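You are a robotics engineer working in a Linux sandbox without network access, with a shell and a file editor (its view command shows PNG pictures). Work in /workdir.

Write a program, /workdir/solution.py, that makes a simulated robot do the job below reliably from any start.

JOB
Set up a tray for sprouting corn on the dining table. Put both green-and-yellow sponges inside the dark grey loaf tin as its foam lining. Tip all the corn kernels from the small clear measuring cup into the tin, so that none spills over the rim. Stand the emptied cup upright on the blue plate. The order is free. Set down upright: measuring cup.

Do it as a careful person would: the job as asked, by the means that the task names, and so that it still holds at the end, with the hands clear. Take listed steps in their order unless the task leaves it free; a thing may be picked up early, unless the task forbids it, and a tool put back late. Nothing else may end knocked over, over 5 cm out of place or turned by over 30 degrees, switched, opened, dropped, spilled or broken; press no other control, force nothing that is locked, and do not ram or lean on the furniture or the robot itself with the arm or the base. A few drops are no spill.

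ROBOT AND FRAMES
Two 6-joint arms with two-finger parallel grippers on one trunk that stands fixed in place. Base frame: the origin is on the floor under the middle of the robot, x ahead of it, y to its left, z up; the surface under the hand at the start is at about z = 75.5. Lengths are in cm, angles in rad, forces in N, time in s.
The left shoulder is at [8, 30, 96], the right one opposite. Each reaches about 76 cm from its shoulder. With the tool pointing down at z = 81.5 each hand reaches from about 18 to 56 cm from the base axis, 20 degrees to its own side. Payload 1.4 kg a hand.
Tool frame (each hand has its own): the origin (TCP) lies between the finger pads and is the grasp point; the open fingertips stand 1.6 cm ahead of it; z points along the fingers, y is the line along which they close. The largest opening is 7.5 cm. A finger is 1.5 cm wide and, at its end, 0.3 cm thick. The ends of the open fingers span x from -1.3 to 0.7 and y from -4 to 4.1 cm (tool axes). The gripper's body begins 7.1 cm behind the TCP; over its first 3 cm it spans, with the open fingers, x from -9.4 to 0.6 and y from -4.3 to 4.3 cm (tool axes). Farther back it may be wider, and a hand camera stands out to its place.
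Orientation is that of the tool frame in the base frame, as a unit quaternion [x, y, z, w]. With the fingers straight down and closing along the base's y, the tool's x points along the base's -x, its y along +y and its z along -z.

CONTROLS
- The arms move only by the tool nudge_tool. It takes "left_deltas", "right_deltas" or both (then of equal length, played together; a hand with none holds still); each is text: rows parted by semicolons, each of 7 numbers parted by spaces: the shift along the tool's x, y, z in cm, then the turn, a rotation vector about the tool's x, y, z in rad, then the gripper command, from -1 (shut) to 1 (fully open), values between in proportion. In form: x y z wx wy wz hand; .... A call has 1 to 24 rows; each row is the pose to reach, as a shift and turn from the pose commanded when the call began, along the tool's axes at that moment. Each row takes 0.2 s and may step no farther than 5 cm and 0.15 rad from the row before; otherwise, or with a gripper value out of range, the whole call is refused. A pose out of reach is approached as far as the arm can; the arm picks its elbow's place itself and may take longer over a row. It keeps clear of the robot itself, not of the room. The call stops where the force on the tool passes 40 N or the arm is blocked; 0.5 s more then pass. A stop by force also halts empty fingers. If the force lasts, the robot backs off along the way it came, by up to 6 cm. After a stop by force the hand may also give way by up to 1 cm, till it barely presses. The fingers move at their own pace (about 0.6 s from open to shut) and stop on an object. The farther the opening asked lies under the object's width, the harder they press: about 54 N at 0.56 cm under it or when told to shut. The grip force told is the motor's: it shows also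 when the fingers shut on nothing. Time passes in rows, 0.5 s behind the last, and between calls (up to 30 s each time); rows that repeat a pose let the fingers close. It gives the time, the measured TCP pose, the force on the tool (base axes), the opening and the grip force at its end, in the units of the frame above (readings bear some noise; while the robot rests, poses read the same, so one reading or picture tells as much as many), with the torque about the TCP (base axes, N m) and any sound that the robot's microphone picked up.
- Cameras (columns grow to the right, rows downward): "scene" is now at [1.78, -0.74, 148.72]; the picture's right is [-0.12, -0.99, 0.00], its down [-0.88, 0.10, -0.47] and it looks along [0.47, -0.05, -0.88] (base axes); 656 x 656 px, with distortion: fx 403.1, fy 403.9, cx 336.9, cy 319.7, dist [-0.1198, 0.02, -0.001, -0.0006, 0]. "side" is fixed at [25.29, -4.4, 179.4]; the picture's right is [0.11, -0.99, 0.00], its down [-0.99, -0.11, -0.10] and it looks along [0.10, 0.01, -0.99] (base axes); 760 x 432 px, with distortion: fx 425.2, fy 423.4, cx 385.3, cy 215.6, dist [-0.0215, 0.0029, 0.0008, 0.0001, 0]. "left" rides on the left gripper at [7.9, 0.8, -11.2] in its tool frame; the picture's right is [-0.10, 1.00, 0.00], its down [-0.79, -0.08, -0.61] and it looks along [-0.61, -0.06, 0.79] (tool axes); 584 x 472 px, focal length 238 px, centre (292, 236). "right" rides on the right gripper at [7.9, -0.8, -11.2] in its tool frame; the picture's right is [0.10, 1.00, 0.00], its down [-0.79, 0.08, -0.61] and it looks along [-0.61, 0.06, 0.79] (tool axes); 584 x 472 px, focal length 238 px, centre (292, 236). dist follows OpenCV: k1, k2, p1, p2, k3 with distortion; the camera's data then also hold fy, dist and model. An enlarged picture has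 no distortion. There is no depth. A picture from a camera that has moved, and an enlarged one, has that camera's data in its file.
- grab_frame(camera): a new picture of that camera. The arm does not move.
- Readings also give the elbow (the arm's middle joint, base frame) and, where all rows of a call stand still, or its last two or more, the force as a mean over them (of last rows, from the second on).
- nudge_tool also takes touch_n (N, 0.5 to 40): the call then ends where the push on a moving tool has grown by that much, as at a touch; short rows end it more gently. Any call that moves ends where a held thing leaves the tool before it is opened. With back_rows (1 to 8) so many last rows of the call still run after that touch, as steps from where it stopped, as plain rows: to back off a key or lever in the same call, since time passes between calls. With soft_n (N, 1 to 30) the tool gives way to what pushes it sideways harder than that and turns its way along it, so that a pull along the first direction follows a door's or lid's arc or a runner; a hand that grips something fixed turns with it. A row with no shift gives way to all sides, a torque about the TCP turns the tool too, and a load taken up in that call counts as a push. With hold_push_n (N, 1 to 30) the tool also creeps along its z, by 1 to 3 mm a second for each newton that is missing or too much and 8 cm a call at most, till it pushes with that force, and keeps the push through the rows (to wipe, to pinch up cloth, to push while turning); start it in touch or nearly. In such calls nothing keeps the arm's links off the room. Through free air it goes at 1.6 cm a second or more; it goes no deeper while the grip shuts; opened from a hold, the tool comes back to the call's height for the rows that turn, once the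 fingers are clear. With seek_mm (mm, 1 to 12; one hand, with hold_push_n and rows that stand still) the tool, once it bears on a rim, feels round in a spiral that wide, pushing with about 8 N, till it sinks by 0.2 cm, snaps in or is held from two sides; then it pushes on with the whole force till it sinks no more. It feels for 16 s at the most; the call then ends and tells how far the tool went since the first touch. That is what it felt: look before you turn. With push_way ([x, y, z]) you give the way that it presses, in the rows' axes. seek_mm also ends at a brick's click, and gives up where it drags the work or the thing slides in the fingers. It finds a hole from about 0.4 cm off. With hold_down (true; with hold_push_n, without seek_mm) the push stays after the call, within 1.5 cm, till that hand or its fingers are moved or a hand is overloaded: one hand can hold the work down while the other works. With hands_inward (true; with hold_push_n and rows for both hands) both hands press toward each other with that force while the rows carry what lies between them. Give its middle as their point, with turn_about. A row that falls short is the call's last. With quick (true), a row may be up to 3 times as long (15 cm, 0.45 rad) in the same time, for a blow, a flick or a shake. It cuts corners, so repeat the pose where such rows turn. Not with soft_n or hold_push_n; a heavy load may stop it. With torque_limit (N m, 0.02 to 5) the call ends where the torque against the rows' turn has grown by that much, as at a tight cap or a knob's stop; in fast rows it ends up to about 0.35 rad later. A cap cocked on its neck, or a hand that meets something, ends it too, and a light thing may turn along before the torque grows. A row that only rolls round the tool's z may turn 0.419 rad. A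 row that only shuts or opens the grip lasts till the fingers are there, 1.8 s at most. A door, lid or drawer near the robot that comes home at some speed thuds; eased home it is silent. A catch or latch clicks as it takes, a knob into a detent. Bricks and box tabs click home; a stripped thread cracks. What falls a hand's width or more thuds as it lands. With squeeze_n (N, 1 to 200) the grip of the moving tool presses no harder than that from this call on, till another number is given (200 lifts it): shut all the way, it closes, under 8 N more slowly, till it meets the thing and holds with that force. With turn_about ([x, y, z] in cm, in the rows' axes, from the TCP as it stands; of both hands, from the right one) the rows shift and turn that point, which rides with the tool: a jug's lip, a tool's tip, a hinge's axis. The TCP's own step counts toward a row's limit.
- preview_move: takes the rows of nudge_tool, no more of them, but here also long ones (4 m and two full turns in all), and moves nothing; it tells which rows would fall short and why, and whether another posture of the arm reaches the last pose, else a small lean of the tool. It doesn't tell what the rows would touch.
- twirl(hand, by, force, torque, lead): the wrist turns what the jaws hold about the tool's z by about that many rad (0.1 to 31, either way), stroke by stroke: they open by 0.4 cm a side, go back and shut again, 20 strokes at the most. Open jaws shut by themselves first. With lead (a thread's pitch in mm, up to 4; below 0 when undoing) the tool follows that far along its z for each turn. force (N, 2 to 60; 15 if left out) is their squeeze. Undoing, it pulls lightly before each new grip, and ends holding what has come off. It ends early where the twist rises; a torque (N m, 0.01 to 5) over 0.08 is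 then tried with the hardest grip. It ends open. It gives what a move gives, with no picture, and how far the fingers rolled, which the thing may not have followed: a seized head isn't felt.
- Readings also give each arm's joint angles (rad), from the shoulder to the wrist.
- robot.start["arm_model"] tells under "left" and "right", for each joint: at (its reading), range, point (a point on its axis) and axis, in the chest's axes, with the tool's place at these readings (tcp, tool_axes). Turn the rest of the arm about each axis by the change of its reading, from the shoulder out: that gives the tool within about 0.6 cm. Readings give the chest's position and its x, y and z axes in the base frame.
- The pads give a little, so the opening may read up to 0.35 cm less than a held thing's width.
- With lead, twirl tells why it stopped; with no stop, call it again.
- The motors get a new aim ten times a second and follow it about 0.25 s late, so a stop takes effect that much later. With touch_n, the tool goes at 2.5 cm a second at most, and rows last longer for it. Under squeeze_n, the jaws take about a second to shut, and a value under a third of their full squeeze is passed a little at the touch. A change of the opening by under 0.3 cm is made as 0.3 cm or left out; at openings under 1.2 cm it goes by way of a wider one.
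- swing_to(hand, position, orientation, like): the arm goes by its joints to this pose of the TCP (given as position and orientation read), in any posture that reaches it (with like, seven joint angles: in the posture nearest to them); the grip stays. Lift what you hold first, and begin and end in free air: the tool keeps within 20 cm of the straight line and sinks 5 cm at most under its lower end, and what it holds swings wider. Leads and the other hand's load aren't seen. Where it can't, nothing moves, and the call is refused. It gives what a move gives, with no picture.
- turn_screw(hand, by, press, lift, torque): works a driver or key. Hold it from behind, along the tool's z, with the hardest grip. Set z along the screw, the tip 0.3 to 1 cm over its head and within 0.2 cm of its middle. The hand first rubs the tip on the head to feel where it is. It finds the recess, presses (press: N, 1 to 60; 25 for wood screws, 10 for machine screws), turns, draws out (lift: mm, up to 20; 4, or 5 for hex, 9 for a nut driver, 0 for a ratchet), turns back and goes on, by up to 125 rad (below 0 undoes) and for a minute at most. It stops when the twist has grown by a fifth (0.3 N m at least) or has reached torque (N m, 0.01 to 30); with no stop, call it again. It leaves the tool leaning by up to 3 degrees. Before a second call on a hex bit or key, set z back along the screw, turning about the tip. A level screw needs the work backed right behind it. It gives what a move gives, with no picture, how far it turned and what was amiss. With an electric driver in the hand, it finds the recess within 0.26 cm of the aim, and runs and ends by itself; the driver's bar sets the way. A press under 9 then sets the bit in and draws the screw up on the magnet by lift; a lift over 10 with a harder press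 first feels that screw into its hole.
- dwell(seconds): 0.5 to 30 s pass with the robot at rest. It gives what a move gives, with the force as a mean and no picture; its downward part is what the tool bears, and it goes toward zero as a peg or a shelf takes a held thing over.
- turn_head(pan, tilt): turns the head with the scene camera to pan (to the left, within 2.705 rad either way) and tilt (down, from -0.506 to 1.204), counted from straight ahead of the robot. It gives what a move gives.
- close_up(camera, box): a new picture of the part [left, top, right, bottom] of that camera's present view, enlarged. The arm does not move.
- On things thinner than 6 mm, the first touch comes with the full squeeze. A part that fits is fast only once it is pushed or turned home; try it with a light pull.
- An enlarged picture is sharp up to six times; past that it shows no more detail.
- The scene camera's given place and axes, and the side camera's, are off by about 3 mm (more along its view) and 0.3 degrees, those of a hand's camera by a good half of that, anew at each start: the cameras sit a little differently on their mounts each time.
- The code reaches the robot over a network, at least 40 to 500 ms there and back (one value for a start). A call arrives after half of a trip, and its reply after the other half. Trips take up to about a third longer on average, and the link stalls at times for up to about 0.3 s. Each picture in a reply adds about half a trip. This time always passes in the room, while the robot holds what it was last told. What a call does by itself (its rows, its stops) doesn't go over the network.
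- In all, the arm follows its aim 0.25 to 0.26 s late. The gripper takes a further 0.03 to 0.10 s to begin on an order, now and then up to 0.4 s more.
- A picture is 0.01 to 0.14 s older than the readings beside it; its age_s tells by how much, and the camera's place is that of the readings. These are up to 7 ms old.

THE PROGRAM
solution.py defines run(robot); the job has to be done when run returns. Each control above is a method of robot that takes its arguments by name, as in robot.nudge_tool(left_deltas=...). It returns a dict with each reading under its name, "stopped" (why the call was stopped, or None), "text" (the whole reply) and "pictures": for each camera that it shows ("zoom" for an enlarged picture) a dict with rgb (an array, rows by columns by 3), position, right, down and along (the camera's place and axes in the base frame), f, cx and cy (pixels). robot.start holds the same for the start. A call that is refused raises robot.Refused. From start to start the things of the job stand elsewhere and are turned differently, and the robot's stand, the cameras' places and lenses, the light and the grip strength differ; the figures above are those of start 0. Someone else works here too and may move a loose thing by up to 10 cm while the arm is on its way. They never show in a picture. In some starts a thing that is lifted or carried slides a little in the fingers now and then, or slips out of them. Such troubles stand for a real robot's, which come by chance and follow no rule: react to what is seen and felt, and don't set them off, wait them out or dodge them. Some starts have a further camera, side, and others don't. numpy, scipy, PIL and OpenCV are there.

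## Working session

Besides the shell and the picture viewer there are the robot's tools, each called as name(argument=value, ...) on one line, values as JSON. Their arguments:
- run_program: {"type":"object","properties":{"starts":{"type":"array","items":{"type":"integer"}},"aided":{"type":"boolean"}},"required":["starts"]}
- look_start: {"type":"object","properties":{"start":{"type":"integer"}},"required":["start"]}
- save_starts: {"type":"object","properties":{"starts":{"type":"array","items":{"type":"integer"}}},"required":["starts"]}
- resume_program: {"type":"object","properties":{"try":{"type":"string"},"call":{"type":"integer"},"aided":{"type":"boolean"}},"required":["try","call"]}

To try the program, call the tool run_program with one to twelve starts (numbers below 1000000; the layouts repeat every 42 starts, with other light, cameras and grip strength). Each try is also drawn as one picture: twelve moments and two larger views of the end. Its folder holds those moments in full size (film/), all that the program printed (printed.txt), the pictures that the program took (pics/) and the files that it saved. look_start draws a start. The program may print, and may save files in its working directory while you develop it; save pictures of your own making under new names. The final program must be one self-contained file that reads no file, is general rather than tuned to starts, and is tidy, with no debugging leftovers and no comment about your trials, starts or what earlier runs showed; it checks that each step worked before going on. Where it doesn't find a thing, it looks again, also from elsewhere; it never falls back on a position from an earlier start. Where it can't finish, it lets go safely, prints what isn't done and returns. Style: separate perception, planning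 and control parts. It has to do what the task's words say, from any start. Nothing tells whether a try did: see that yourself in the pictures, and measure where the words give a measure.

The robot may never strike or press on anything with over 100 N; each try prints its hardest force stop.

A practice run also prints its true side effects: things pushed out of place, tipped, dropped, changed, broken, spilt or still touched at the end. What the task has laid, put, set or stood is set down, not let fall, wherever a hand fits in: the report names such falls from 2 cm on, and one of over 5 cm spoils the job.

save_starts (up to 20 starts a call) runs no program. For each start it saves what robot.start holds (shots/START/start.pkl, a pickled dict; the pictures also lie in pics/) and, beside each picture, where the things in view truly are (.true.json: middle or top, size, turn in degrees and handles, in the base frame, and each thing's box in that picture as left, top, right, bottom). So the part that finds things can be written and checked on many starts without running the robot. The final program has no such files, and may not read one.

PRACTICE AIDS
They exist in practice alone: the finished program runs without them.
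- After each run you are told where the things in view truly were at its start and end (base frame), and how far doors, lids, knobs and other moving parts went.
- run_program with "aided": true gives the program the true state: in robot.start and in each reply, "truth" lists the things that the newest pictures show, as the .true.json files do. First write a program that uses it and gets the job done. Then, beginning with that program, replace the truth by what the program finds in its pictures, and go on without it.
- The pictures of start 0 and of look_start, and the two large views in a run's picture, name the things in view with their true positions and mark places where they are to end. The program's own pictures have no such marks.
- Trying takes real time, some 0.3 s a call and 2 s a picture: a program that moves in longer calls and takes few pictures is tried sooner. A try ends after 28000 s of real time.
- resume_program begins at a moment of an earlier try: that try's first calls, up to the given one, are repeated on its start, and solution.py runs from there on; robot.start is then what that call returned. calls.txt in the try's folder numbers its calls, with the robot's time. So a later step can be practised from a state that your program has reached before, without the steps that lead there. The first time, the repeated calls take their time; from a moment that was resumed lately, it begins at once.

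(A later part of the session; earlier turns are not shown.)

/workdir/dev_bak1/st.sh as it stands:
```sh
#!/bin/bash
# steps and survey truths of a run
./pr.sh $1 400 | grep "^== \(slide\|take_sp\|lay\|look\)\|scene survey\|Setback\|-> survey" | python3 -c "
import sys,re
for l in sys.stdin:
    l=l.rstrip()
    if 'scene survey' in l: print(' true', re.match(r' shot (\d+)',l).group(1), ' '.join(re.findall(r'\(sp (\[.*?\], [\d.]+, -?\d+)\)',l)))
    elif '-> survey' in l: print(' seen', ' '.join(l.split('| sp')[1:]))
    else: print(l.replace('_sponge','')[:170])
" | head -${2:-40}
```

```bash
cd /workdir/dev; cat s3_plan.py
```

```text
# ======================================================================================
# Planning
# ======================================================================================

LEAST_ROOM = 0.04
GRIP_PITCHES = deg([-30, -15, 0, 10, 20, 25, 30, 35, 40, 45, 50])
GRIP_OFFSETS = np.array([-3.0, -2.0, 0.0, 2.0])   # of the TCP along a sponge
GRIP_DEPTH = 2.0                                  # of the fingertips under a sponge's top
DRAG_DEPTH, DRAG_LAG = 1.3, 0.8                   # how deep a dragging fingertip is told to go, and how far it lags
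TIPPING = np.array([3.8, 3.2])                    # a dragged sponge tips with less than this ahead of the fingertip
EASY_GRIP = 0.3                                   # what even an easy grip costs
HOVER = 6.5
RELEASE_OPENING = 7.0
CUP_GRIP_HEIGHT = 5.3
CUP_PITCHES = deg([-42, 57, -47, 62, -37])        # below zero, the camera looks into the cup
POUR_TILTS = deg([0, 10, 20, 30, 40, 50, 60, 70, 80, 90, 100, 110, 119, 127])
CARRY_HEIGHT = TABLE + TIN_HEIGHT + 2.5           # of a carried cup's foot
REST = np.array([-0.6, -0.5, 0.0, 1.3, 0.9, np.pi / 2, 0.0])    # folded upright, out of the head camera's way
TUCK = np.array([0.0, -0.1, 0.0, 1.75, 1.4, np.pi / 2, 0.0])   # drawn in, on the way up from the start


def shortfall(value, wanted):
    return np.clip(1.0 - value / wanted, 0.0, None) ** 2


@dataclass
class Way:
    """A sponge's poses under a fingertip, the places where that may touch it, and the risk of each."""
    sponges: Pose
    contacts: np.ndarray
    risks: np.ndarray
    normal: np.ndarray = None     # of the side that is pushed; none where the finger presses from above


@dataclass
class Slide:
    """A fingertip's way with a sponge: two tool poses that lead to it, then those in touch."""
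    tools: Pose
    from_above: bool
    end: Pose


class Planner:
    """Finds hand poses and paths for one arm. Costs run from 0 (easy) up; inf is impossible."""

    def __init__(self, chain):
        self.chain = chain

    def distance(self, place):
        return np.linalg.norm((place - self.chain.root)[:2])

    def measure(self, world, tools, hull):
        """Joint room and clearance of a stack of tool poses."""
        q, room = self.chain.joints(tools)
        links, radii = self.chain.arm_hull(q)
        centres = np.concatenate([tools.outer(hull[:, :3]), links], -2)
        return room, world.gap(centres, np.r_[hull[:, 3], radii])

    def rate(self, world, paths, hull, least=0.3, wanted=1.2, least_room=LEAST_ROOM):
        """Cost of each of N short paths, given as tool poses (N, K)."""
        room = self.chain.joints(paths)[1].min(-1)
        cost = np.full(len(room), np.inf)
        good = np.flatnonzero(room > least_room)
        if len(good):
            gap = self.measure(world, paths[good], hull)[1].min(-1)
            cost[good] = np.where(gap > least, 2.0 * shortfall(room[good], 0.3) + 4.0 * shortfall(gap, wanted), np.inf)
        return cost

    def entry(self, tools, rise=HOVER):
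        """The way down to each tool pose, as poses (N, K) from the bottom up."""
        return Pose.stack([tools.moved(h * UP) for h in (0.0, 1.5, 3.5, rise)], 1)

    # ---- sponges ----

    @staticmethod
    def sponge_grips(sponges, flip, pitch, offset, lean):
        """Tool poses that take flat sponges across their width."""
        azimuth = sponges.yaw + flip
        axes = tool_axes(azimuth, pitch, lean)
        tips = np.array([(x, y, 1.6) for x in (-1.0, 0.6) for y in (-3.9, 3.9)])
        drop = -(tips @ inverse(axes))[..., 2].min(-1)
        rise = SPONGE[2] - GRIP_DEPTH - 2.0 * np.abs(lean) + drop
        return Pose(sponges.at + heading(azimuth) * offset[..., None] + rise[..., None] * UP, axes)

    def holds(self):
        """A sponge's pose in the tool frame for each grip pitch and offset."""
        pitch, offset = grid(GRIP_PITCHES, GRIP_OFFSETS)
        return self.sponge_grips(Pose(np.zeros(3)), 0 * pitch, pitch, offset, 0 * pitch).inv()

    def best_grip(self, world, sponge, hold_costs):
        """The best grip on a sponge in a world without it, given what each hold will cost afterwards: cost, tool pose."""
        pitches, offsets = grid(GRIP_PITCHES, GRIP_OFFSETS)
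        hold, flip, lean = grid(np.flatnonzero(np.isfinite(hold_costs)), [0.0, np.pi], deg([0, -5, 5, -10, 10]))
        if not len(hold):
            return np.inf, None
        tools = self.sponge_grips(sponge, flip, pitches[hold], offsets[hold], lean)
        cost = self.rate(world, self.entry(tools), hand_hull(OPENING), least=0.5)
        cost += hold_costs[hold] + (lean / deg(7)) ** 2 + (offsets[hold] / 4) ** 2 + 0.3 * pitches[hold] ** 2
        best = cost.argmin()
        return cost[best], tools[best]

    def set_downs(self, world, spot, holds):
        """For each hold, the best way to lay the sponge at a spot (a pose on its floor): costs, tool poses."""
        hold, flip, tilt, lean = grid(np.arange(len(holds)), [0.0, np.pi], deg([0, -8, 8, -16]), deg([0, -6, 6]))
        axes = rot(Z, spot.yaw + flip) @ rot(X, lean) @ rot(Y, -tilt)
        height = half_height(axes)
        resting = Pose(spot.at + height[:, None] * UP, axes) @ holds[hold].inv()
        base = 1.2 * (height - SPONGE[2]) + (lean / deg(10)) ** 2
        costs, tools = np.full(len(holds), np.inf), [None] * len(holds)
        for fall in (0.0, 0.7, 1.4, 2.4):
            prior = base + 1.2 * fall + 2.0 * np.maximum(fall + height - SPONGE[2] - 1.5, 0)
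            tried = np.flatnonzero(prior < costs[hold])
            poses = resting[tried].moved(fall * UP)
            cost = prior[tried] + self.rate(world, self.entry(poses, HOVER - fall), hand_hull(RELEASE_OPENING), 0.1, 1.0)
            for k in np.flatnonzero(np.isfinite(cost)):
                if cost[k] < costs[hold[tried[k]]]:
                    costs[hold[tried[k]]], tools[hold[tried[k]]] = cost[k], poses[k]
        return costs, tools

    def grip_trouble(self, world, sponges, hold_costs):
        """How far each of N sponge poses is from an easy grip; smooth also where none is possible."""
        pitches, offsets = grid(GRIP_PITCHES, GRIP_OFFSETS)
        usable = np.flatnonzero(np.isfinite(hold_costs) & (offsets <= 0))
        usable = usable[np.argsort(hold_costs[usable] - 0.5 * pitches[usable])][:10]
        n, hold, flip, lean = grid(np.arange(len(sponges)), usable, [0.0, np.pi], deg([0, -5, 5]))
        tools = self.sponge_grips(sponges[n], flip, pitches[hold], offsets[hold], lean)
        room = np.minimum(self.chain.joints(tools)[1], self.chain.joints(tools.moved(HOVER * UP))[1])
        cost = 5.0 * np.maximum(0.4 - room, 0) + hold_costs[hold] - hold_costs[usable].min() + (lean / deg(7)) ** 2
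        cost = cost.reshape(len(sponges), -1)
        few = np.argsort(cost, 1)[:, :8] + cost.shape[1] * np.arange(len(sponges))[:, None]
        gap = self.measure(world, tools[few], hand_hull(OPENING))[1]
        return (cost.ravel()[few] + 2.5 * np.maximum(1.1 - gap, 0)).min(1)

    @staticmethod
    def slides(sponge):
        """Ways to move a flat sponge with one fingertip.

        Pressed on the top, it follows without turning, and stays flat while enough of it lies ahead of
        the finger. Pushed low on a side, it turns about a fixed centre.
        """
        shares = np.linspace(0, 1, 5)
        on_top = block(np.linspace(-3.2, 3.2, 9), np.linspace(-1.8, 1.8, 7), [SPONGE[2]])
        inside = (SPONGE[:2] - np.abs(on_top[:, :2])).min(1)
        for way in heading(np.arange(24) * np.pi / 12):
            ahead = (SPONGE[:2] - np.abs(on_top[:, :2] + TIPPING * way[:2])).min(1)
            risks = 5.0 * shortfall(ahead, 1.9) + 2.0 * shortfall(inside, 2.4) + 0.4 * np.cross(on_top, way)[:, 2] ** 2
            usable = np.argsort(risks + 2.0 * np.abs(np.cross(on_top, way)[:, 2]))[:16]
            for length in (4.0, 7.0, 10.0):
                yield Way(sponge @ Pose(shares[:, None] * length * way, rot(Z, 0 * shares)), on_top[usable], risks[usable])
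        for axis, side, end, slant in itertools.product((0, 1), (-1, 1), (-1, 1), deg([-25, 0, 25])):
            contact, normal = np.array([0.0, 0.0, -0.2]), np.zeros(3)
            contact[axis], contact[1 - axis], normal[axis] = side * SPONGE[axis], end * (SPONGE[1 - axis] - 1.4), -side
            force = rot(Z, slant) @ normal
            curvature = np.cross(contact, force)[2] / 4.2 ** 2
            if abs(curvature) < 0.05:
                continue
            pivot = np.cross(UP, force) / curvature
            for angle in deg([20, 35, 50, 65]):
                turned = rot(Z, shares * angle * np.sign(curvature))
                if angle / abs(curvature) < 8.0:
                    yield Way(sponge @ Pose(pivot - turned @ pivot, turned), contact[None], np.zeros(1), normal)

    def finger_path(self, world, way, end):
        """The best slide for a way, from beside or above the sponge to the end, and its cost."""
        start, from_above = way.sponges[0], way.normal is None
        bearing = np.arctan2(*(start.at - self.chain.root)[1::-1])
        k, swing, pitch, roll = grid(np.arange(len(way.contacts)), deg([-20, -5, 5, 20]), deg([20, 35, 50, 56, 62, 70]),
                                     deg([0, -60, 60, -85, 85, -105, 105]))
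        axes = tool_axes(bearing + swing, pitch) @ rot(Z, roll)
        tips = np.swapaxes(way.sponges.outer(way.contacts), 0, 1)[k]
        tips[:, -1] += from_above * DRAG_LAG * unit(tips[:, -1] - tips[:, 0])
        first = tips[:, :1] + (1.5 * UP if from_above else -2.0 * start.axes @ way.normal)
        tips = np.concatenate([first + 4.5 * UP, first, tips], 1)
        paths = Pose(tips - (axes @ FINGERTIP)[:, None], np.repeat(axes[:, None], tips.shape[1], 1))
        hull = hand_hull(0.0)
        cost = self.rate(world, paths, hull, least=0.6, wanted=1.5, least_room=0.02) + 0.5 * pitch ** 2 + way.risks[k]
        good = np.flatnonzero(np.isfinite(cost))
        if len(good):
            states = way.sponges[[0, 0, 0, 1, 2, 3, 4]]
            gaps = box_distance((paths[good].outer(hull[:, :3]) - states.at[:, None]) @ states.axes, SPONGE) - hull[:, 3]
            clear = np.minimum(gaps[:, :2].min((1, 2)), gaps[:, 2:, hull[:, 2] < -1.0].min((1, 2)))
            cost[good] += np.where(clear > 0.3, 3.0 * shortfall(clear, 1.0), np.inf)
        return cost.min(), Slide(paths[cost.argmin()], from_above, end)

    def slide_options(self, world, sponge, hold_costs):
        """The ways that keep a sponge clear of things and of the table's edge: effort, trouble left, way."""
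        ways, efforts = [], []
        for way in self.slides(sponge):
            gaps, inward = world.sponge_gap(way.sponges), world.top(way.sponges.at)
            if gaps[1:].min() > min(0.8, gaps[0] - 0.1) and inward[1:].min() >= min(7.0, inward[0]):
                ways.append(way)
                efforts.append(0.4 + 0.03 * np.linalg.norm(way.sponges.at[-1] - sponge.at) + shortfall(gaps[-1], 2.5))
        ends = [way.sponges[-1] for way in ways]
        return zip(efforts, self.grip_trouble(world, Pose.stack(ends), hold_costs), ways) if ways else ()

    def best_slide(self, world, sponge, hold_costs, limit):
        """Best-first search for slides that lead to an easy grip; the world is without the sponge.

        Tells the first slide on the cheapest way to a grip, if all of that costs less than `limit`, else None.
        """
        def alike(a, b):
            return np.linalg.norm(a.at - b.at) < 2.5 and abs(wrap(a.yaw - b.yaw, np.pi)) < deg(15)

        def branch(pose, spent, first):
            visited.append(pose)
            for effort, trouble, way in self.slide_options(world, pose, hold_costs):
                heapq.heappush(queue, (spent + effort + trouble, next(order), spent + effort, way, False, first))

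        queue, visited, order, best = [], [], itertools.count(), None
        branch(sponge, 0.0, None)
        while queue and len(visited) < 14 and limit > hold_costs.min() + queue[0][0] + EASY_GRIP:
            estimate, _, spent, way, checked, first = heapq.heappop(queue)
            end = way.sponges[-1]
            if any(alike(end, pose) for pose in visited):
                continue
            if not checked:
                cost, slide = self.finger_path(world, way, end)
                if np.isfinite(cost):
                    heapq.heappush(queue, (estimate + 0.5 * cost, next(order), spent + 0.5 * cost, way, True, first or slide))
                continue
            cost = spent + self.best_grip(world, end, hold_costs)[0]
            if cost < limit:
                best, limit = first, cost
            branch(end, spent, first)
        return best

    def best_topple(self, world, sponge):
        """How to pull a standing or leaning sponge over by its top, toward the arm if there is room: cost, slide."""
        top = np.abs(sponge.axes[2]).argmax()
        contact = np.eye(3)[top] * SPONGE * np.sign(sponge.axes[2])
        face = np.arctan2(*(sponge.axes[:, 2] * np.copysign(1.0, sponge.axes[2, 2]))[1::-1])
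        on_end = abs(sponge.axes[2, 0]) > abs(sponge.axes[2, 1])
        floor = TABLE + TIN_FLOOR * world.in_tin(sponge)
        options = []
        for turn, toll in ((0.0, 0.0), (np.pi, 4.0 * abs(sponge.axes[2, 2])), (np.pi / 2, 2.0), (-np.pi / 2, 2.0)):
            stroke = (SPONGE[2] + SPONGE[0 if on_end else 1]) * heading(face + turn)
            end = Pose.flat(*(sponge.at + stroke)[:2], floor + SPONGE[2] + 0.3, face + (0.0 if on_end else np.pi / 2))
            way = Way(sponge.moved(np.linspace(0, 1, 5)[:, None] * stroke), contact[None], np.zeros(1))
            cost, slide = self.finger_path(world, way, end)
            cost += toll + 2.0 * max(-world.sponge_gap(end), 0.0) + 20.0 * shortfall(world.top(end.at), 7.0)
            options.append((cost + 0.3 * max(self.distance(end.at) - 62.0, 0.0), slide))
        return min(options, key=lambda option: option[0])

    # ---- cup ----

    @staticmethod
    def cup_grip(pitch):
        """The tool in the frame of the held cup."""
        return Pose(np.array([-0.3 * np.sign(pitch), 0.0, CUP_GRIP_HEIGHT]), tool_axes(0.0, pitch))

    @staticmethod
    def laden_hull(grip):
        return np.concatenate([hand_hull(2 * CUP_MOUTH), carried(cup_hull(), grip.inv())])

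    def cup_stands(self, world, place, grip):
        """The hand at a standing cup from all sides: costs, and the cup's poses turned with the hand."""
        azimuth = np.arange(48) * np.pi / 24
        cups = Pose.flat(*(np.full(len(azimuth), value) for value in place), azimuth)
        paths = self.entry(cups @ grip, CARRY_HEIGHT - place[2])
        return self.rate(replace(world, cup=None), paths, hand_hull(OPENING), least=0.5, wanted=2.0), cups

    def carry(self, world, start, end, grip):
        """Poses of the upright cup from one place to another, round the shoulder, or None."""
        ends = np.stack([start.at, end.at]) - self.chain.root
        radius, bearing = np.hypot(ends[:, 0], ends[:, 1]), np.arctan2(ends[:, 1], ends[:, 0])
        hull = self.laden_hull(grip)
        share = np.linspace(0, 1, 16)
        short = wrap(end.yaw - start.yaw)
        for turn, rise in itertools.product((short, short - 2 * np.pi * np.sign(short)), (0.0, 3.0, 7.0)):
            at = heading(np.interp(share, [0, 1], bearing)) * np.interp(share, [0, 1], radius)[:, None]
            at[:, 2] = np.interp(share, [0, 1], ends[:, 2]) + rise * np.minimum(1, 5 * np.minimum(share, 1 - share))
            cups = Pose(at + self.chain.root, rot(Z, start.yaw + share * turn))
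            room, gap = self.measure(replace(world, cup=None), cups @ grip, hull)
            if room.min() > LEAST_ROOM / 2 and gap.min() > min(1.5, gap[0] - 0.2, gap[-1] - 0.2):
                return cups
        return None

    def pours(self, world, grip):
        """Ways to tip the cup over the tin with its lip low, best first: cost and the cup's poses.

        The lip lies on the side of the cup that is turned away from the hand, clear of the fingers.
        """
        world = replace(world, cup=None)
        camera_up = grip.axes[0, 2] < 0
        sides = np.pi + deg([0, -30, 30, -60, 60]) if camera_up else deg([0, -20, 20, -40, 40])
        way, drift, side, along, back = grid(np.arange(24) * np.pi / 12, deg([0, -35, 35, -70, 70]), sides,
                                             np.arange(-6.0, 7.0, 3.0), [0.0, 7.0])
        ways = way[:, None] + drift[:, None] * (POUR_TILTS - deg(90)) / POUR_TILTS[-1]
        axes = rot(Z, ways) @ rot(Y, POUR_TILTS) @ rot(Z, -side)[:, None]
        stream = heading(way - world.tin.yaw)
        lips = world.tin.outer(np.stack([along, -1.5 * stream[:, 1], 0 * along], -1))
        inward = unit((self.chain.root - lips) * [1, 1, 0]) * back[:, None]
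        lips = lips[:, None] + inward[:, None] * np.clip(1 - POUR_TILTS / deg(40), 0, 1)[:, None]
        lowest = np.interp(POUR_TILTS, deg([0, 30, 80, 130]),
                           [CARRY_HEIGHT - TABLE + CUP_HEIGHT, 14.5, TIN_HEIGHT, TIN_HEIGHT + 0.5])
        lip = CUP_MOUTH * heading(side) + CUP_HEIGHT * UP
        cups = Pose(lips + lowest[:, None] * UP - apply(axes, lip[:, None]), axes)
        room = self.chain.joints(cups[:, 1::2].moved(UP) @ grip)[1].min(1)
        ahead = TIN_MOUTH[0] - np.abs(along + 4.0 * stream[:, 0])
        prior = (3.0 * shortfall(room, 0.3) + 1.0 * stream[:, 1] ** 2 + 4.0 * shortfall(ahead, 9.0)
                 + 4.0 * shortfall(TIN_MOUTH[0] - np.abs(along), 8.0) + 0.3 * drift ** 2 + 0.1 * back)
        order = [k for k in np.argsort(prior) if room[k] > LEAST_ROOM][:200]
        cups, hull = cups[order], self.laden_hull(grip)
        rise, tight = np.zeros(cups.at.shape[:2]), np.ones(cups.at.shape[:2], bool)
        for _ in range(10):
            tight[tight] = self.measure(world, cups[tight].moved(rise[tight][:, None] * UP) @ grip, hull)[1] < 1.5
            rise += 0.8 * tight
        steps = np.abs(np.subtract.outer(*2 * [np.arange(len(POUR_TILTS))]))
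        rise = (rise[:, None, :] - 1.5 * steps).max(-1)
        cups = cups.moved(rise[..., None] * UP)
        cost = prior[order] + 0.7 * rise[:, POUR_TILTS > deg(65)].mean(1)
        cost[tight.any(1) | (self.chain.joints(cups @ grip)[1].min(1) < LEAST_ROOM)] = np.inf
        return [(cost[k], cups[k]) for k in np.argsort(cost) if np.isfinite(cost[k])]

    def best_stand(self, world, stands, other, grip):
        """Of the cup's stands, the best one that a carry links with the upright pose `other`: cost, pose."""
        costs, cups = stands
        costs = costs + 0.3 * np.abs(wrap(cups.yaw - other.yaw))
        for k in np.argsort(costs)[:min(10, np.isfinite(costs).sum())]:
            if self.carry(world, cups[k].moved((CARRY_HEIGHT - cups.at[k, 2]) * UP), other, grip) is not None:
                return costs[k], cups[k]
        return np.inf, None

    def best_pour(self, world, cup, grip):
        """For the carried cup, the way to the tin and its poses while it is tipped, or None."""
        for _, cups in self.pours(world, grip)[:25]:
            way = self.carry(world, cup, cups[0], grip)
            if way is not None:
                return way, cups
        return None

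    def to_plate(self, world, cup, grip):
        """For the carried cup, the way to above the plate and its pose on it, or None."""
        stand = self.best_stand(world, self.cup_stands(world, world.plate.at + PLATE_FLOOR * UP, grip), cup, grip)[1]
        way = stand and self.carry(world, cup, levelled(stand, CARRY_HEIGHT), grip)
        return way and (way, stand)

    def best_cup_plan(self, world):
        """How to take the cup so that it can be poured and stood on the plate: cost, grip, cup pose."""
        best = (np.inf, None, None)
        for pitch in CUP_PITCHES:
            grip = self.cup_grip(pitch)
            takes = self.cup_stands(world, world.cup.at, grip)
            leaves = self.cup_stands(world, world.plate.at + PLATE_FLOOR * UP, grip)
            if np.isinf(takes[0].min() + leaves[0].min()):
                continue
            seen = set()
            for cost, cups in self.pours(world, grip):
                key = round(float(cups.yaw[0]) / 0.5)
                if cost + takes[0].min() + leaves[0].min() >= best[0]:
                    break
                if key not in seen:
                    seen.add(key)
                    taking, cup = self.best_stand(world, takes, cups[0], grip)
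                    total = cost + taking + self.best_stand(world, leaves, cups[0], grip)[0]
                    best = min(best, (total, grip, cup), key=lambda plan: plan[0])
        return best

    # ---- free moves ----

    def raised(self, tool, height):
        """Two poses on the way up: straight at first, then leaning back as far as the arm's length asks."""
        inward = unit((self.chain.root - tool.at) * [1, 1, 0])
        tops = tool.moved(height * UP + np.arange(6.0)[:, None] * inward)
        room = np.minimum(self.chain.joints(tops)[1], 2 * LEAST_ROOM)
        return Pose.chain([tool.moved(min(height, HOVER) * UP), tops[int(room.argmax())]])

    def lookout(self, world):
        """A tool pose from which the hand camera looks down on the tin and what is round it, or None."""
        pitch, back = grid(deg([-30, -15, 0, 15]), [-8.0, -4.0, 0.0, 5.0, 10.0, 15.0])
        bearing = np.arctan2(*(world.tin.at - self.chain.root)[1::-1])
        tools = Pose(world.tin.at + 20.0 * UP - back[:, None] * heading(bearing), tool_axes(bearing, pitch))
        cost = self.rate(world, tools[:, None], hand_hull(OPENING), least=2.0) + 0.1 * back + pitch
        return tools[cost.argmin()] if np.isfinite(cost.min()) else None

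    def route(self, world, start, goal, hull):
        """Joint angles on a clear way from one posture to another: as low as is safe, else by the rest posture."""
        def lifted(q, share):
            return q + share * (REST - q) * [0, 1, 0, 1, 1, 0, 0]

        high = min(np.abs((q - REST)[[1, 3, 4]]).max() for q in (start, goal)) < 0.15
        best, widest = None, -np.inf
        for share in (0.8,) if high else (0.0, 0.15, 0.3, 0.5, 0.8):
            corners = [start, lifted(start, share), lifted(goal, share), goal]
            path = np.concatenate([np.linspace(a, b, 12)[1:] for a, b in zip(corners, corners[1:])])
            tools = self.chain.tool(np.r_[[start], path])
            gap = self.measure(world, tools, hull)[1]
            margin = gap.min() - min(3.0, gap[0] - 0.2, gap[-1] - 0.2)
            if margin > widest:
                best, widest = path, margin
            if margin >= 0:
                break
        return best


def tin_spots(world, inside):
    """Where a further sponge can lie in the tin: (cost, pose on the floor), lengthwise or across."""
    free = [(-TIN_BED[0], TIN_BED[0])]
    for sponge in inside:
        along = world.tin.inner(sponge.outer(sponge_hull()[:, :3]))[:, 0]
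        low, high = along.min() - 0.6, along.max() + 0.6
        free = [part for a, b in free for part in ((a, min(b, low)), (max(a, high), b))]
    spots = []
    for a, b in free:
        for half, yaw, bed, needed, margins in ((SPONGE[0], 0.0, 0.0, 0.3, [0.6]), (SPONGE[1], np.pi / 2, 0.4, 1.4, [1.6, 3.0])):
            slack = b - a - 2 * half
            if slack < needed:
                continue
            margins = [min(m, slack / 2) for m in (margins + [slack / 2, 2.0] if inside else margins)]
            for along in sorted({round(u, 1) for m in margins for u in (a + half + m, b - half - m)}):
                tight = min(along - half - a, b - along - half) if inside else 1.0
                spots.append((2.0 * bed + 1.5 * shortfall(tight, 1.3), world.tin @ Pose.flat(along, 0.0, TIN_FLOOR + bed, yaw)))
    on_the_other = [(along, yaw) for along in (-5.0, 0.0, 5.0) for yaw in (0.0, np.pi / 2)]
    return spots or [(0.0, world.tin @ Pose.flat(along, 0.0, TIN_FLOOR + 2 * SPONGE[2], yaw)) for along, yaw in on_the_other]


def lining_costs(planners, world):
    """The spots for the next sponge, their own costs, and for each arm what each hold will cost at each spot.

    The world is without that sponge. A spot's own cost also counts how well it leaves room for the other one.
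    """
    waiting = [s for s in world.sponges if not world.in_tin(s)]
    own, spots = zip(*tin_spots(world, [s for s in world.sponges if world.in_tin(s)]))
    own = np.array(own)
    costs = {side: np.array([p.set_downs(world, spot, p.holds())[0] for spot in spots]) for side, p in planners.items()}
    if waiting:
        reach = {side: p.distance(waiting[0].at) for side, p in planners.items()}
        second = own + np.min([costs[side].min(1) for side in planners if reach[side] <= max(min(reach.values()), 58.0)], 0)
        along = np.array([world.tin.inner(spot.at)[0] for spot in spots])
        half = np.array([np.abs(world.tin.axes[:, 0] @ spot.axes) @ SPONGE for spot in spots])
        fits = np.abs(along[:, None] - along) > half[:, None] + half + 0.3
        own = own + np.where(fits, np.minimum(second, 20.0), 30.0).min(1)
    return spots, own, costs


def sponge_plan(planners, world, sponge, slide_toll):
    """The arm that is to handle a sponge next, and its grip pose, or a slide if that gains more than the toll, or None."""
    rest = world.without(sponge)
    _, own, costs = lining_costs(planners, rest)
    holds = {side: (own[:, None] + cost).min(0) for side, cost in costs.items()}
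    grips = {side: p.best_grip(rest, sponge, holds[side]) for side, p in planners.items()}
    side = min(grips, key=lambda name: grips[name][0])
    cost, grip = grips[side]
    for other in sorted(planners, key=lambda name: planners[name].distance(sponge.at)):
        limit = cost - slide_toll
        if limit > holds[other].min() + EASY_GRIP + 1.0:
            slide = planners[other].best_slide(rest, sponge, holds[other], limit)
            if slide is not None:
                return other, slide
    return side, grip if np.isfinite(cost) else None


def topple_plan(planners, world, sponge):
    """The arm that is to pull a sponge over, and its slide or None."""
    options = {side: p.best_topple(world.without(sponge), sponge) for side, p in planners.items()}
    side = min(options, key=lambda name: options[name][0])
    return side, options[side][1] if np.isfinite(options[side][0]) else None


def lining_pose(planners, side, world, held):
    """The tool pose at which an arm best lets go of the sponge that it holds, or None."""
    spots, own, _ = lining_costs(planners, world)
    options = [planners[side].set_downs(world, spot, held[None]) for spot in spots]
    return options[np.argmin(own + [costs[0] for costs, _ in options])][1][0]
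```

```bash
cd /workdir/dev; cat s4_ctl.py
```

```text
# ======================================================================================
# Control
# ======================================================================================

class Setback(Exception):
    """A step did not work out; the job looks again and plans anew."""


def difference(goal, pose):
    """The shift and turn, in base axes, that lead from a pose to a goal."""
    return np.r_[goal.at - pose.at, Rotation.from_matrix(goal.axes @ pose.axes.T).as_rotvec()]


def resample(path, step, turn):
    """Poses along a path after its first, evenly spaced by at most `step` cm and `turn` rad."""
    turns = Rotation.from_matrix(path.axes)
    legs = np.maximum(np.linalg.norm(np.diff(path.at, axis=0), axis=1) / step,
                      (turns[1:] * turns[:-1].inv()).magnitude() / turn)
    progress = np.r_[0.0, np.cumsum(legs + 1e-6)]
    stops = np.linspace(0, progress[-1], int(np.ceil(progress[-1])) + 1)[1:]
    at = np.stack([np.interp(stops, progress, values) for values in path.at.T], -1)
    return Pose(at, Slerp(progress, turns)(stops).as_matrix())


class Arm:
    """Drives one arm. `tool` is where the hand is read to be, `aim` where it has been told to be."""
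    FAST, STEADY, SLOW, POURING = (4.5, 0.12), (2.5, 0.1), (1.0, 0.05), (1.0, 0.035)   # cm and rad a row
    MOST_OFFSET = np.array([2.0, 2.0, 2.5, 0.08, 0.08, 0.08])

    def __init__(self, robot, side):
        self.robot, self.side = robot, side
        self.chain = Chain(side, robot.start["arm_model"][side], np.array(robot.start["chest position"], float))
        self.planner = Planner(self.chain)
        self.read(robot.start)
        self.aim, self.jaws, self.parked = self.tool, 1.0, False
        self.trail = []       # the aims since the jaws last moved

    def read(self, reply):
        def value(name):
            return np.array(reply[f"{self.side}_{name}"], float)

        self.tool = Pose(value("position"), Rotation.from_quat(value("orientation")).as_matrix())
        self.q = value("joint angles")
        self.opening, self.squeeze = float(value("gripper_width")), float(value("gripper_force"))

    def _play(self, poses, **options):
        """Run the poses as rows, in as many calls as it takes."""
        while len(poses):
            local = self.aim.inv() @ poses[:24]
            rows = np.c_[local.at, Rotation.from_matrix(local.axes).as_rotvec(), np.full(len(local), self.jaws)]
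            jumps = np.flatnonzero(np.linalg.norm(np.diff(rows[:, 3:6], axis=0), axis=1) > 0.148)
            count = jumps[0] + 1 if len(jumps) else len(rows)
            text = "; ".join(" ".join(f"{value:.4f}" for value in row) for row in rows[:count])
            try:
                reply = self.robot.nudge_tool(**{f"{self.side}_deltas": text}, **options)
            except self.robot.Refused as refusal:
                raise Setback(f"a move was refused: {refusal}") from refusal
            self.read(reply)
            if reply["stopped"]:
                self.aim = self.tool
                raise Setback(f"the {self.side} arm was stopped: {reply['stopped']}")
            self.trail.append(poses[:count])
            self.aim, poses = poses[count - 1], poses[count:]
            if "out of reach" in reply["text"]:
                self.aim = self.tool
                poses = resample(Pose.chain([self.aim, poses]), *self.FAST) if len(poses) else poses

    def move(self, *parts, pace=STEADY):
        """Command the hand through poses or stacks of poses."""
        self._play(resample(Pose.chain([self.aim, *parts]), *pace))

    def track(self, *parts, pace=STEADY):
        """Like move, but making up for the sag and lag that the hand has now."""
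        offset = np.clip(difference(self.aim, self.tool), -self.MOST_OFFSET, self.MOST_OFFSET)
        path = Pose.chain(parts)
        self.move(Pose(path.at + offset[:3], Rotation.from_rotvec(offset[3:]).as_matrix() @ path.axes), pace=pace)

    def settle(self, goal, tolerance=0.25, tries=3, pace=STEADY):
        """Bring the hand to a pose by its readings; tells by how much it still misses."""
        for _ in range(tries):
            self.track(goal, pace=pace)
            error = difference(goal, self.tool)
            miss = max(np.linalg.norm(error[:3]), 8.0 * np.linalg.norm(error[3:]))
            if miss < tolerance:
                break
        return miss

    @property
    def borne(self):
        """How far the hand stays above its aim."""
        return self.tool.at[2] - self.aim.at[2]

    def lower_to_rest(self, depth):
        """Lower the hand till its load is borne and it stays behind, then ease off; tells whether that came to pass."""
        lag = max(self.borne, 0.3)
        for _ in range(int(np.ceil(depth / 0.8))):
            self.move(self.aim.moved(-0.8 * UP), pace=self.SLOW)
            pressed = self.borne - lag
            if pressed > 0.9:
                self.move(self.aim.moved(pressed * UP), pace=self.SLOW)
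                return True
        return False

    def set_jaws(self, opening, squeeze=None):
        jaws = 2.0 * opening / OPENING - 1.0
        if jaws != self.jaws:
            self.jaws, self.trail = jaws, []
            self._play(self.aim[None], **({} if squeeze is None else {"squeeze_n": squeeze}))

    @property
    def holds_something(self):
        return self.jaws < 0.5 and self.opening > 1.5 and self.squeeze > 1.0

    def retrace(self):
        """Go back to where the jaws last moved."""
        self.move(*(poses[::-1] for poses in self.trail[::-1]))

    def wait(self, seconds):
        self.read(self.robot.dwell(seconds=seconds))

    def rise(self, height, pace=STEADY):
        self.move(self.planner.raised(self.tool, height), pace=pace)

    def travel(self, world, goal, hull, pace=FAST):
        """Go to a tool pose through free air."""
        way = self.planner.route(world, self.q, self.chain.joints(goal)[0], hull)
        self.move(self.chain.tool(way[:-1]), goal, pace=pace)
        self.parked = False

    def fold(self):
        """From the start, draw the hand in and fold the arm up in its own plane."""
        way = np.concatenate([np.linspace(self.q, TUCK, 8)[1:], np.linspace(TUCK, REST, 8)[1:]])
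        self.move(self.chain.tool(way), pace=self.FAST)
        self.parked = True

    def park(self, world):
        if not self.parked:
            self.travel(world, self.chain.tool(REST), hand_hull(self.opening))
            self.parked = True
```

```bash
cd /workdir/dev; cat s5_job.py; cat d_aid.py; cat pr.sh st.sh build.sh
```

```text
# ======================================================================================
# The job
# ======================================================================================

SPONGE_PINCH = 5.0        # opening of the jaws
CUP_SQUEEZE = 15.0        # N


def expect(value, complaint):
    if value is None or value is False:
        raise Setback(complaint)
    return value


def in_place(sighting, name):
    expect(sighting is not None and not sighting.moved, f"{name} is not where it was")
    return sighting


class Job:
    def __init__(self, robot):
        self.arms = {side: Arm(robot, side) for side in ("left", "right")}
        self.planners = {side: arm.planner for side, arm in self.arms.items()}
        self.eyes = Eyes(robot, list(self.arms.values()))
        self.world = World()
        self.slides = 0       # since a sponge was last carried

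    def do(self):
        """Survey the table and do the next step, till all is done or the tries for it are used up."""
        tries = {self.topple_sponge: 5, self.advance_sponge: 14, self.empty_cup: 4}
        for arm in self.arms.values():
            arm.fold()
        for _ in range(sum(tries.values()) + 3):
            try:
                self.survey()
                step = next((step for step in self.open_steps() if tries[step]), None)
                if step is None:
                    break
                tries[step] -= 1
                step()
            except Setback as why:
                print(f"Setback: {why}.")
                self.let_go()
        for shortcoming in self.shortcomings():
            print(f"Not done: {shortcoming}.")

    def loose_sponges(self):
        """The flat sponges that are not in the tin, the nearest first."""
        loose = [s for s in self.world.sponges if lies_flat(s) and not self.world.in_tin(s)]
        return sorted(loose, key=lambda s: min(p.distance(s.at) for p in self.planners.values()))

    def cup_is_done(self):
        return self.world.on_plate(self.world.cup) and not self.world.corn

    def open_steps(self):
        if self.world.tin and not all(map(lies_flat, self.world.sponges)):
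            yield self.topple_sponge
        if self.world.tin and self.loose_sponges():
            yield self.advance_sponge
        if self.world.tin and self.world.cup and self.world.plate and not self.cup_is_done():
            yield self.empty_cup

    def shortcomings(self):
        texts = {self.topple_sponge: "a sponge does not lie flat", self.advance_sponge: "a sponge is not in the tin",
                 self.empty_cup: "the cup does not stand empty on the plate"}
        return [f"{name} was not found" for name in self.world.missing()] + [texts[step] for step in self.open_steps()]

    def survey(self):
        for arm in self.arms.values():
            arm.park(self.world)
        self.world = self.eyes.survey()
        if self.world.tin and len(self.world.sponges) < 2:
            self.look_round_tin()

    def look_round_tin(self):
        """Look with a hand camera for a sponge that the head cannot see."""
        arm = self.by_distance(self.world.tin.at)[0]
        arm.travel(self.world, expect(arm.planner.lookout(self.world), "no way to look round the tin"), hand_hull(arm.opening))
        self.world = replace(self.world, sponges=self.eyes.sponges_round(arm, self.world))
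        arm.park(self.world)

    def let_go(self):
        """Put what is still held back where it was taken, and lift the hands clear."""
        for arm in self.arms.values():
            if not arm.parked:
                with suppress(Setback):
                    if arm.holds_something:
                        arm.retrace()
                with suppress(Setback):
                    if arm.holds_something:
                        arm.set_jaws(OPENING)
                    arm.rise(HOVER)

    def by_distance(self, place):
        return sorted(self.arms.values(), key=lambda arm: arm.planner.distance(place))

    # ---- sponges ----

    def topple_sponge(self):
        sponge = next(s for s in self.world.sponges if not lies_flat(s))
        side, slide = topple_plan(self.planners, self.world, sponge)
        self.slide_sponge(self.arms[side], sponge, expect(slide, "a standing sponge is out of reach"))

    def advance_sponge(self):
        """Carry a sponge into the tin, or first slide it to where it can be taken."""
        for sponge in self.loose_sponges():
            side, plan = sponge_plan(self.planners, self.world, sponge, 0.3 + 0.4 * self.slides)
            arm = self.arms[side]
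            self.slides = self.slides + 1 if isinstance(plan, Slide) else 0
            if isinstance(plan, Slide):
                return self.slide_sponge(arm, sponge, plan)
            if plan is not None:
                return self.lay_sponge(arm, self.take_sponge(arm, sponge, plan))
        raise Setback("a sponge is out of reach")

    def slide_sponge(self, arm, sponge, slide):
        arm.set_jaws(0.0)
        arm.travel(self.world, slide.tools[0], hand_hull(0.0))
        seen = in_place(self.eyes.sponge(arm, sponge), "a sponge")
        arm.settle(seen.corrected(slide.tools[1]).moved(0.0 if slide.from_above else 2.5 * UP), 0.4, 2)
        seen = in_place(self.eyes.sponge(arm, sponge, seen) or seen, "a sponge")
        tools = seen.corrected(slide.tools)
        if slide.from_above:
            arm.track(tools[2].moved(-DRAG_DEPTH * UP), pace=arm.SLOW)
            ease = max(arm.borne - DRAG_DEPTH - 1.0, 0.0) * UP
            arm.move(tools[2:].moved(arm.aim.at + ease - tools.at[2]), pace=arm.SLOW)
        else:
            arm.settle(tools[1], 0.4, 2)
            arm.track(tools[2:], pace=arm.SLOW)
            arm.move(arm.tool.moved(1.2 * unit(tools.at[-2] - tools.at[-1])))
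        arm.rise(HOVER)

    def straddle(self, arm, sponge, grip):
        """Lower the open fingers beside a sponge in stages, each only when they are seen to be in line with it."""
        heights, stage = (GRIP_DEPTH + 0.8, GRIP_DEPTH - 0.8, 0.0), 0
        seen = in_place(self.eyes.sponge(arm, sponge), "a sponge")
        for _ in range(8):
            arm.settle(seen.corrected(grip).moved(heights[stage] * UP), 0.3, 1, arm.SLOW if stage else arm.STEADY)
            seen = in_place(self.eyes.sponge(arm, sponge, seen), "a sponge")
            miss = (arm.tool.at - seen.corrected(grip).at) @ seen.upright.axes
            if abs(miss[1]) > (0.3, 0.55, 0.9)[stage]:
                stage = 0
            elif stage < 2:
                stage += 1
            elif miss[2] < 0.6:
                return arm.tool.inv() @ seen.seen
        raise Setback("the fingers did not get round a sponge")

    def take_sponge(self, arm, sponge, grip):
        """Lift a sponge; tells its pose in the hand."""
        arm.set_jaws(OPENING)
        arm.travel(self.world, grip.moved(HOVER * UP), hand_hull(OPENING))
        self.straddle(arm, sponge, grip)
        arm.set_jaws(SPONGE_PINCH)
        self.world = self.world.without(sponge)
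        arm.rise(TIN_HEIGHT + 3.0)
        expect(arm.holds_something, "a sponge did not come up with the hand")
        return expect(self.eyes.held_sponge(arm, grip.inv() @ sponge), "a sponge is not held as it should be")

    def lay_sponge(self, arm, held):
        tin, tool, held = self.bring_to_tin(arm, held)
        spot = tool @ held
        at_rim = TABLE + TIN_HEIGHT + half_height(spot.axes) - spot.at[2]
        for _ in range(3):
            for clearance in (2.0, 0.7):
                arm.settle(tin.corrected(tool).moved((at_rim + clearance) * UP), 0.3, 1)
                tin = in_place(self.eyes.tin(arm, held.outer(SPONGE_BODY), self.world.tin, tin) or tin, "the tin")
            held = self.sponge_now(arm, held)
            tool = tool.moved(spot.at - (tool @ held).at)
            miss = np.abs((arm.tool.at - tin.corrected(tool).at) @ self.world.tin.axes)
            if miss[0] < 0.7 and miss[1] < 0.35:
                break
        arm.settle(tin.corrected(tool).moved(at_rim / 2 * UP), 0.5, 1, arm.SLOW)
        arm.settle(tin.corrected(tool), 0.5, 1, arm.SLOW)
        self.release_sponge(arm, held)

    def sponge_now(self, arm, held):
        expect(arm.holds_something, "the sponge is not in the hand")
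        return self.eyes.held_sponge(arm, held) or held

    def bring_to_tin(self, arm, held):
        """Carry the sponge to above its spot; tells the tin's sighting, the tool pose for letting go, and the hold."""
        for _ in range(3):
            tool = expect(lining_pose(self.planners, arm.side, self.world, held), "no way to lay the sponge as it is held")
            hull = np.concatenate([hand_hull(SPONGE_PINCH), carried(sponge_hull(), held)])
            arm.travel(self.world, arm.planner.raised(tool, TIN_HEIGHT + 2.5)[-1], hull, arm.STEADY)
            planned, held = held, self.sponge_now(arm, held)
            tin = expect(self.eyes.tin(arm, held.outer(SPONGE_BODY), self.world.tin), "the tin is not where it was")
            slip = difference(held, planned)
            if not tin.moved and np.linalg.norm(slip[:3]) < 1.0 and np.linalg.norm(slip[3:]) < deg(10):
                return tin, tool.moved((tool @ planned).at - (tool @ held).at), held
            if tin.moved:
                self.world = self.world.with_tin(levelled(tin.upright, TABLE))
        raise Setback("the tin or the sponge does not stay in place")

    def release_sponge(self, arm, held):
        """Open the jaws as far as the tin's walls allow while the hand rises, and see that the sponge stays behind."""
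        down = arm.aim
        for twist in (0.0, 0.1, -0.1):
            arm.move(Pose(down.at, rot(Z, twist) @ down.axes), pace=arm.SLOW)
            arm.set_jaws(RELEASE_OPENING)
            arm.move(arm.tool.moved(1.8 * UP), pace=arm.SLOW)
            arm.set_jaws(OPENING)
            arm.rise(TIN_HEIGHT, arm.SLOW)
            if not self.eyes.sponge_in_hand(arm, held):
                return
        raise Setback("a sponge sticks between the fingers")

    # ---- cup ----

    def empty_cup(self):
        for arm in self.by_distance(self.world.cup.at):
            _, grip, cup = arm.planner.best_cup_plan(self.world)
            if grip is not None:
                self.take_cup(arm, grip, cup)
                self.pour(arm, grip)
                return self.stand_cup(arm, grip)
        raise Setback("the cup is out of reach")

    def grip_now(self, arm, grip):
        """The grip on the cup: as it was taken, unless the cup is seen to have slid."""
        expect(arm.holds_something, "the cup is not in the hand")
        held = self.eyes.held_cup(arm, grip.inv())
        slip = np.zeros(6) if held is None else difference(held.inv(), grip)
        return held.inv() if np.linalg.norm(slip[:3]) > 1.3 or np.linalg.norm(slip[3:]) > deg(9) else grip

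    def carry_plan(self, arm, plan, grip, complaint):
        """Plan the held cup's next way by its present grip, else by the one it was taken with: that grip and the plan."""
        for grip in (self.grip_now(arm, grip), grip):
            found = plan(self.world, levelled(arm.tool @ grip.inv()), grip)
            if found is not None:
                return grip, *found
        raise Setback(complaint)

    def take_cup(self, arm, grip, cup):
        arm.set_jaws(OPENING)
        arm.travel(self.world, (cup @ grip).moved(9.0 * UP), hand_hull(OPENING))
        seen = in_place(self.eyes.cup(arm, cup), "the cup")
        for height in (5.0, 0.0, 0.0):
            arm.settle(seen.corrected(cup @ grip).moved(height * UP), 0.4, 2)
            seen = in_place(self.eyes.cup(arm, cup, seen), "the cup")
            if np.linalg.norm(seen.corrected(cup @ grip).at - arm.tool.at) < 0.5:
                break
        arm.set_jaws(0.0, CUP_SQUEEZE)
        expect(abs(arm.opening - 4.7) < 0.8, "the fingers did not shut on the cup")
        self.world = replace(self.world, cup=None)
        arm.rise(CARRY_HEIGHT - cup.at[2])

    def pour(self, arm, taken):
        for _ in range(3):
            grip, way, cups = self.carry_plan(arm, arm.planner.best_pour, taken, "no way to pour")
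            arm.move(way @ grip)
            tin = expect(self.eyes.tin(arm, grip.inv().outer(CUP_BODY), self.world.tin), "the tin is not where it was")
            if not tin.moved:
                break
            self.world = self.world.with_tin(levelled(tin.upright, TABLE))
        else:
            raise Setback("the tin does not stay in place")
        tools = levelled(tin.upright, TABLE) @ self.world.tin.inv() @ cups @ grip
        flowing = np.flatnonzero(POUR_TILTS > deg(75))
        arm.track(tools[:flowing[0]])
        for pair in flowing.reshape(-1, 2):
            arm.track(tools[pair], pace=arm.POURING)
        arm.wait(0.5)
        arm.track(tools[[-2, -1, -2, -1, -1]], pace=arm.FAST)
        arm.wait(1.0)
        arm.track(tools[::-1])

    def stand_cup(self, arm, taken):
        for _ in range(3):
            grip, way, cup = self.carry_plan(arm, arm.planner.to_plate, taken, "no way to the plate")
            load = grip.inv().outer(CUP_BODY)
            arm.move(way @ grip)
            plate = expect(self.eyes.plate(arm, load, self.world.plate), "the plate is not where it was")
            if not plate.moved:
                break
            self.world = replace(self.world, plate=levelled(plate.upright, TABLE))
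        else:
            raise Setback("the plate does not stay in place")
        arm.settle(plate.corrected(cup @ grip).moved(4.0 * UP), 0.5, 2)
        plate = in_place(self.eyes.plate(arm, load, self.world.plate, plate) or plate, "the plate")
        arm.settle(plate.corrected(cup @ self.grip_now(arm, taken)).moved(1.3 * UP), 0.5, 1, arm.SLOW)
        expect(arm.lower_to_rest(4.5), "the cup did not come to rest on the plate")
        arm.set_jaws(OPENING)
        arm.rise(9.0)


def run(robot):
    Job(robot).do()


import pickle, traceback, sys, time as _time
np.set_printoptions(precision=2, suppress=True, linewidth=200)
LOG = []
def t_things(r):
    t = r.get('truth') or []
    return t if isinstance(t, list) else t['things']
def t_yaw(t):
    c = np.array(t['corners'])[:, :2]
    e = sorted([c[(i+1) % 4]-c[i] for i in range(4)], key=lambda v: -np.linalg.norm(v))
    return np.arctan2(e[0][1], e[0][0])
def t_brief(th):
    return [(t['name'], t['centre'], t.get('tilt', t.get('top_z')), round(np.degrees(t_yaw(t))) if 'corners' in t else t.get('yaw')) for t in th if t['name'] in ('sponge', 'loaf tin', 'measuring beaker', 'side plate')]
def pk(p): return None if p is None else (p.at, p.axes)
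def show(p):
    if p is None: return 'None'
    if isinstance(p, Sighting): return f'seen {show(p.seen)} upright {p.upright.at} shift {p.upright.at - p.known.at} moved {p.moved}'
    if isinstance(p, Pose): return f'{p.at} yaw{np.degrees(p.yaw):.0f} up{p.axes[:, 2]}'
    if isinstance(p, World): return f'tin {show(p.tin)} | plate {show(p.plate)} | cup {show(p.cup)} corn {p.corn} | ' + ' | '.join('sp ' + show(s) for s in p.sponges)
    if isinstance(p, tuple): return '(' + ', '.join(show(x) for x in p) + ')'
    if isinstance(p, Slide): return f'Slide above={p.from_above} from {p.tools.at[2]} to {p.tools.at[-1]} end {show(p.end)}'
    return str(p)[:60]
TAG = ['start', {}]
STORY = []
OUT = open('log.txt', 'w')
_print0 = print
def print(*a, **k):
    if a and isinstance(a[0], str) and a[0].startswith(('Setback', 'Not done', '== ')): STORY.append(a[0].replace('== ', '').replace('_sponge', '').replace('Setback:', '!!'))
    _print0(*a, file=OUT)
class Spy:
    def __init__(self, robot): self.r = robot; self.arms = []; self.eyes = None
    def __getattr__(self, name):
        f = getattr(self.r, name)
        if name in ('grab_frame', 'close_up'):
            def g(**k):
                r = f(**k)
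                cam, pic = next(iter(r['pictures'].items())) if len(r['pictures']) == 1 else (('zoom', r['pictures']['zoom']) if name == 'close_up' else (k['camera'], r['pictures'][k['camera']]))
                pic = dict(pic); pic['jpg'] = cv2.imencode('.png', pic.pop('rgb'))[1].tobytes()
                LOG.append(dict(tag=TAG[0], args=TAG[1], cam=cam, pic=pic, truth=t_things(r), gains=getattr(self.eyes, 'gains', None),
                                arms={a.side: dict(tool=pk(a.tool), q=a.q, opening=a.opening) for a in self.arms}))
                print('  shot', len(LOG)-1, cam, TAG[0], t_brief(t_things(r)) if cam != 'zoom' else '')
                return r
            return g
        return f
def wrap_method(cls, name, tag=False):
    f0 = getattr(cls, name)
    def f(self, *a, **k):
        if tag: TAG[:] = [name, [pk(x) if isinstance(x, Pose) else (pk(x.known), pk(x.seen), pk(x.tool)) if isinstance(x, Sighting) else x if isinstance(x, np.ndarray) else None for x in a]]
        t0 = _time.process_time()
        if not tag: print(f'== {name}', show(tuple(x for x in a if isinstance(x, (Pose, Slide)))))
        r = f0(self, *a, **k)
        if tag: print(f'   -> {name} ({_time.process_time()-t0:.1f}s)', show(r))
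        return r
    setattr(cls, name, f)
for _n in ('survey', 'sponges_round', 'sponge', 'cup', 'tin', 'plate', 'held_sponge', 'held_cup', 'sponge_in_hand'): wrap_method(Eyes, _n, True)
for _n in ('look_round_tin', 'let_go', 'topple_sponge', 'release_sponge', 'slide_sponge', 'take_sponge', 'lay_sponge', 'take_cup', 'pour', 'stand_cup'): wrap_method(Job, _n)
_best_fit0 = best_fit
def best_fit(fits, least):
    fits = list(fits)
    if fits and TAG[0] != 'survey': print('     fits', [(round(float(f.support), 2), round(float(f.in_sight), 2)) for f in fits][:4])
    return _best_fit0(fits, least)
_play0 = Arm._play
def _play(self, poses, **o):
    try: _play0(self, poses, **o)
    finally:
        d = difference(self.tool, self.aim)
        print(f' t{self.now:.1f} {self.side} n{len(poses)} at{self.tool.at} off{d[:3]} {np.degrees(d[3:]).round(1)} F{self.force} w{self.opening} gf{self.gf} room{self.chain.joints(self.aim)[1]:.2f}')
Arm._play = _play
_read0 = Arm.read
def _read(self, r):
    _read0(self, r); self.now = r['time']; self.gf = r[self.side+'_gripper_force']; self.force = np.array(r[self.side+'_ft_force'])
    if r.get('stopped') or 'sound' in r.get('text', '') or 'reach' in r.get('text', ''):
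        print('   TEXT', ' / '.join(l for l in r['text'].split('\n') if not l.startswith(('left_', 'right_', 'chest', 'head', 'time', 'truth')))[:300])
Arm.read = _read
_einit0 = Eyes.__init__
def _einit(self, robot, arms):
    robot.arms = arms; robot.eyes = self; _einit0(self, robot, arms)
Eyes.__init__ = _einit
_run0 = run
def run(robot):
    try: _run0(Spy(robot))
    except Exception as e: traceback.print_exc(file=OUT); STORY.append('CRASH ' + repr(e))
    finally:
        pickle.dump(LOG, open('log.pkl', 'wb'))
        OUT.close(); _print0(' '.join(w for i, w in enumerate(STORY) if STORY[max(i-2, 0):i].count(w) == 0 or w == 'slide'))
#!/bin/bash
d=$(ls -d /workdir/runs/$1* | awk '{print length, $0}' | sort -n | head -1 | cut -d' ' -f2)
f=$d/log.txt; [ -f $f ] || f=$d/printed.txt
cat $f | grep -v '^$' | sed "s/'//g; s/measuring beaker/cup/; s/loaf tin/tin/; s/side plate/plate/; s/sponge,/sp/g; s/  */ /g; s/\[ /[/g; s/ \]/]/g; s/ up\[0. 0. 1.\]//g" | cut -c1-${2:-230}
#!/bin/bash
# steps and survey truths of a run
./pr.sh $1 400 | grep "^== \(slide\|take_sp\|lay\|look\|topple\)\|scene survey\|Setback\|-> survey" | python3 -c "
import sys,re
for l in sys.stdin:
    l=l.rstrip()
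    if 'scene survey' in l: print(' true', re.match(r' shot (\d+)',l).group(1), ' '.join(re.findall(r'\(sp (\[.*?\], [\d.]+, -?\d+)\)',l)))
    elif '-> survey' in l: print(' seen', ' '.join(l.split('| sp')[1:]))
    else: print(l.replace('_sponge','')[:170])
" | head -${2:-40}
#!/bin/bash
cd /workdir/dev
{ cat s0_head.py; echo; cat s1_geom.py; echo; echo; cat s2_see.py s3_plan.py s4_ctl.py s5_job.py "$@"; } > /workdir/solution.py
python3 -m py_compile /workdir/solution.py && wc -l /workdir/solution.py
```

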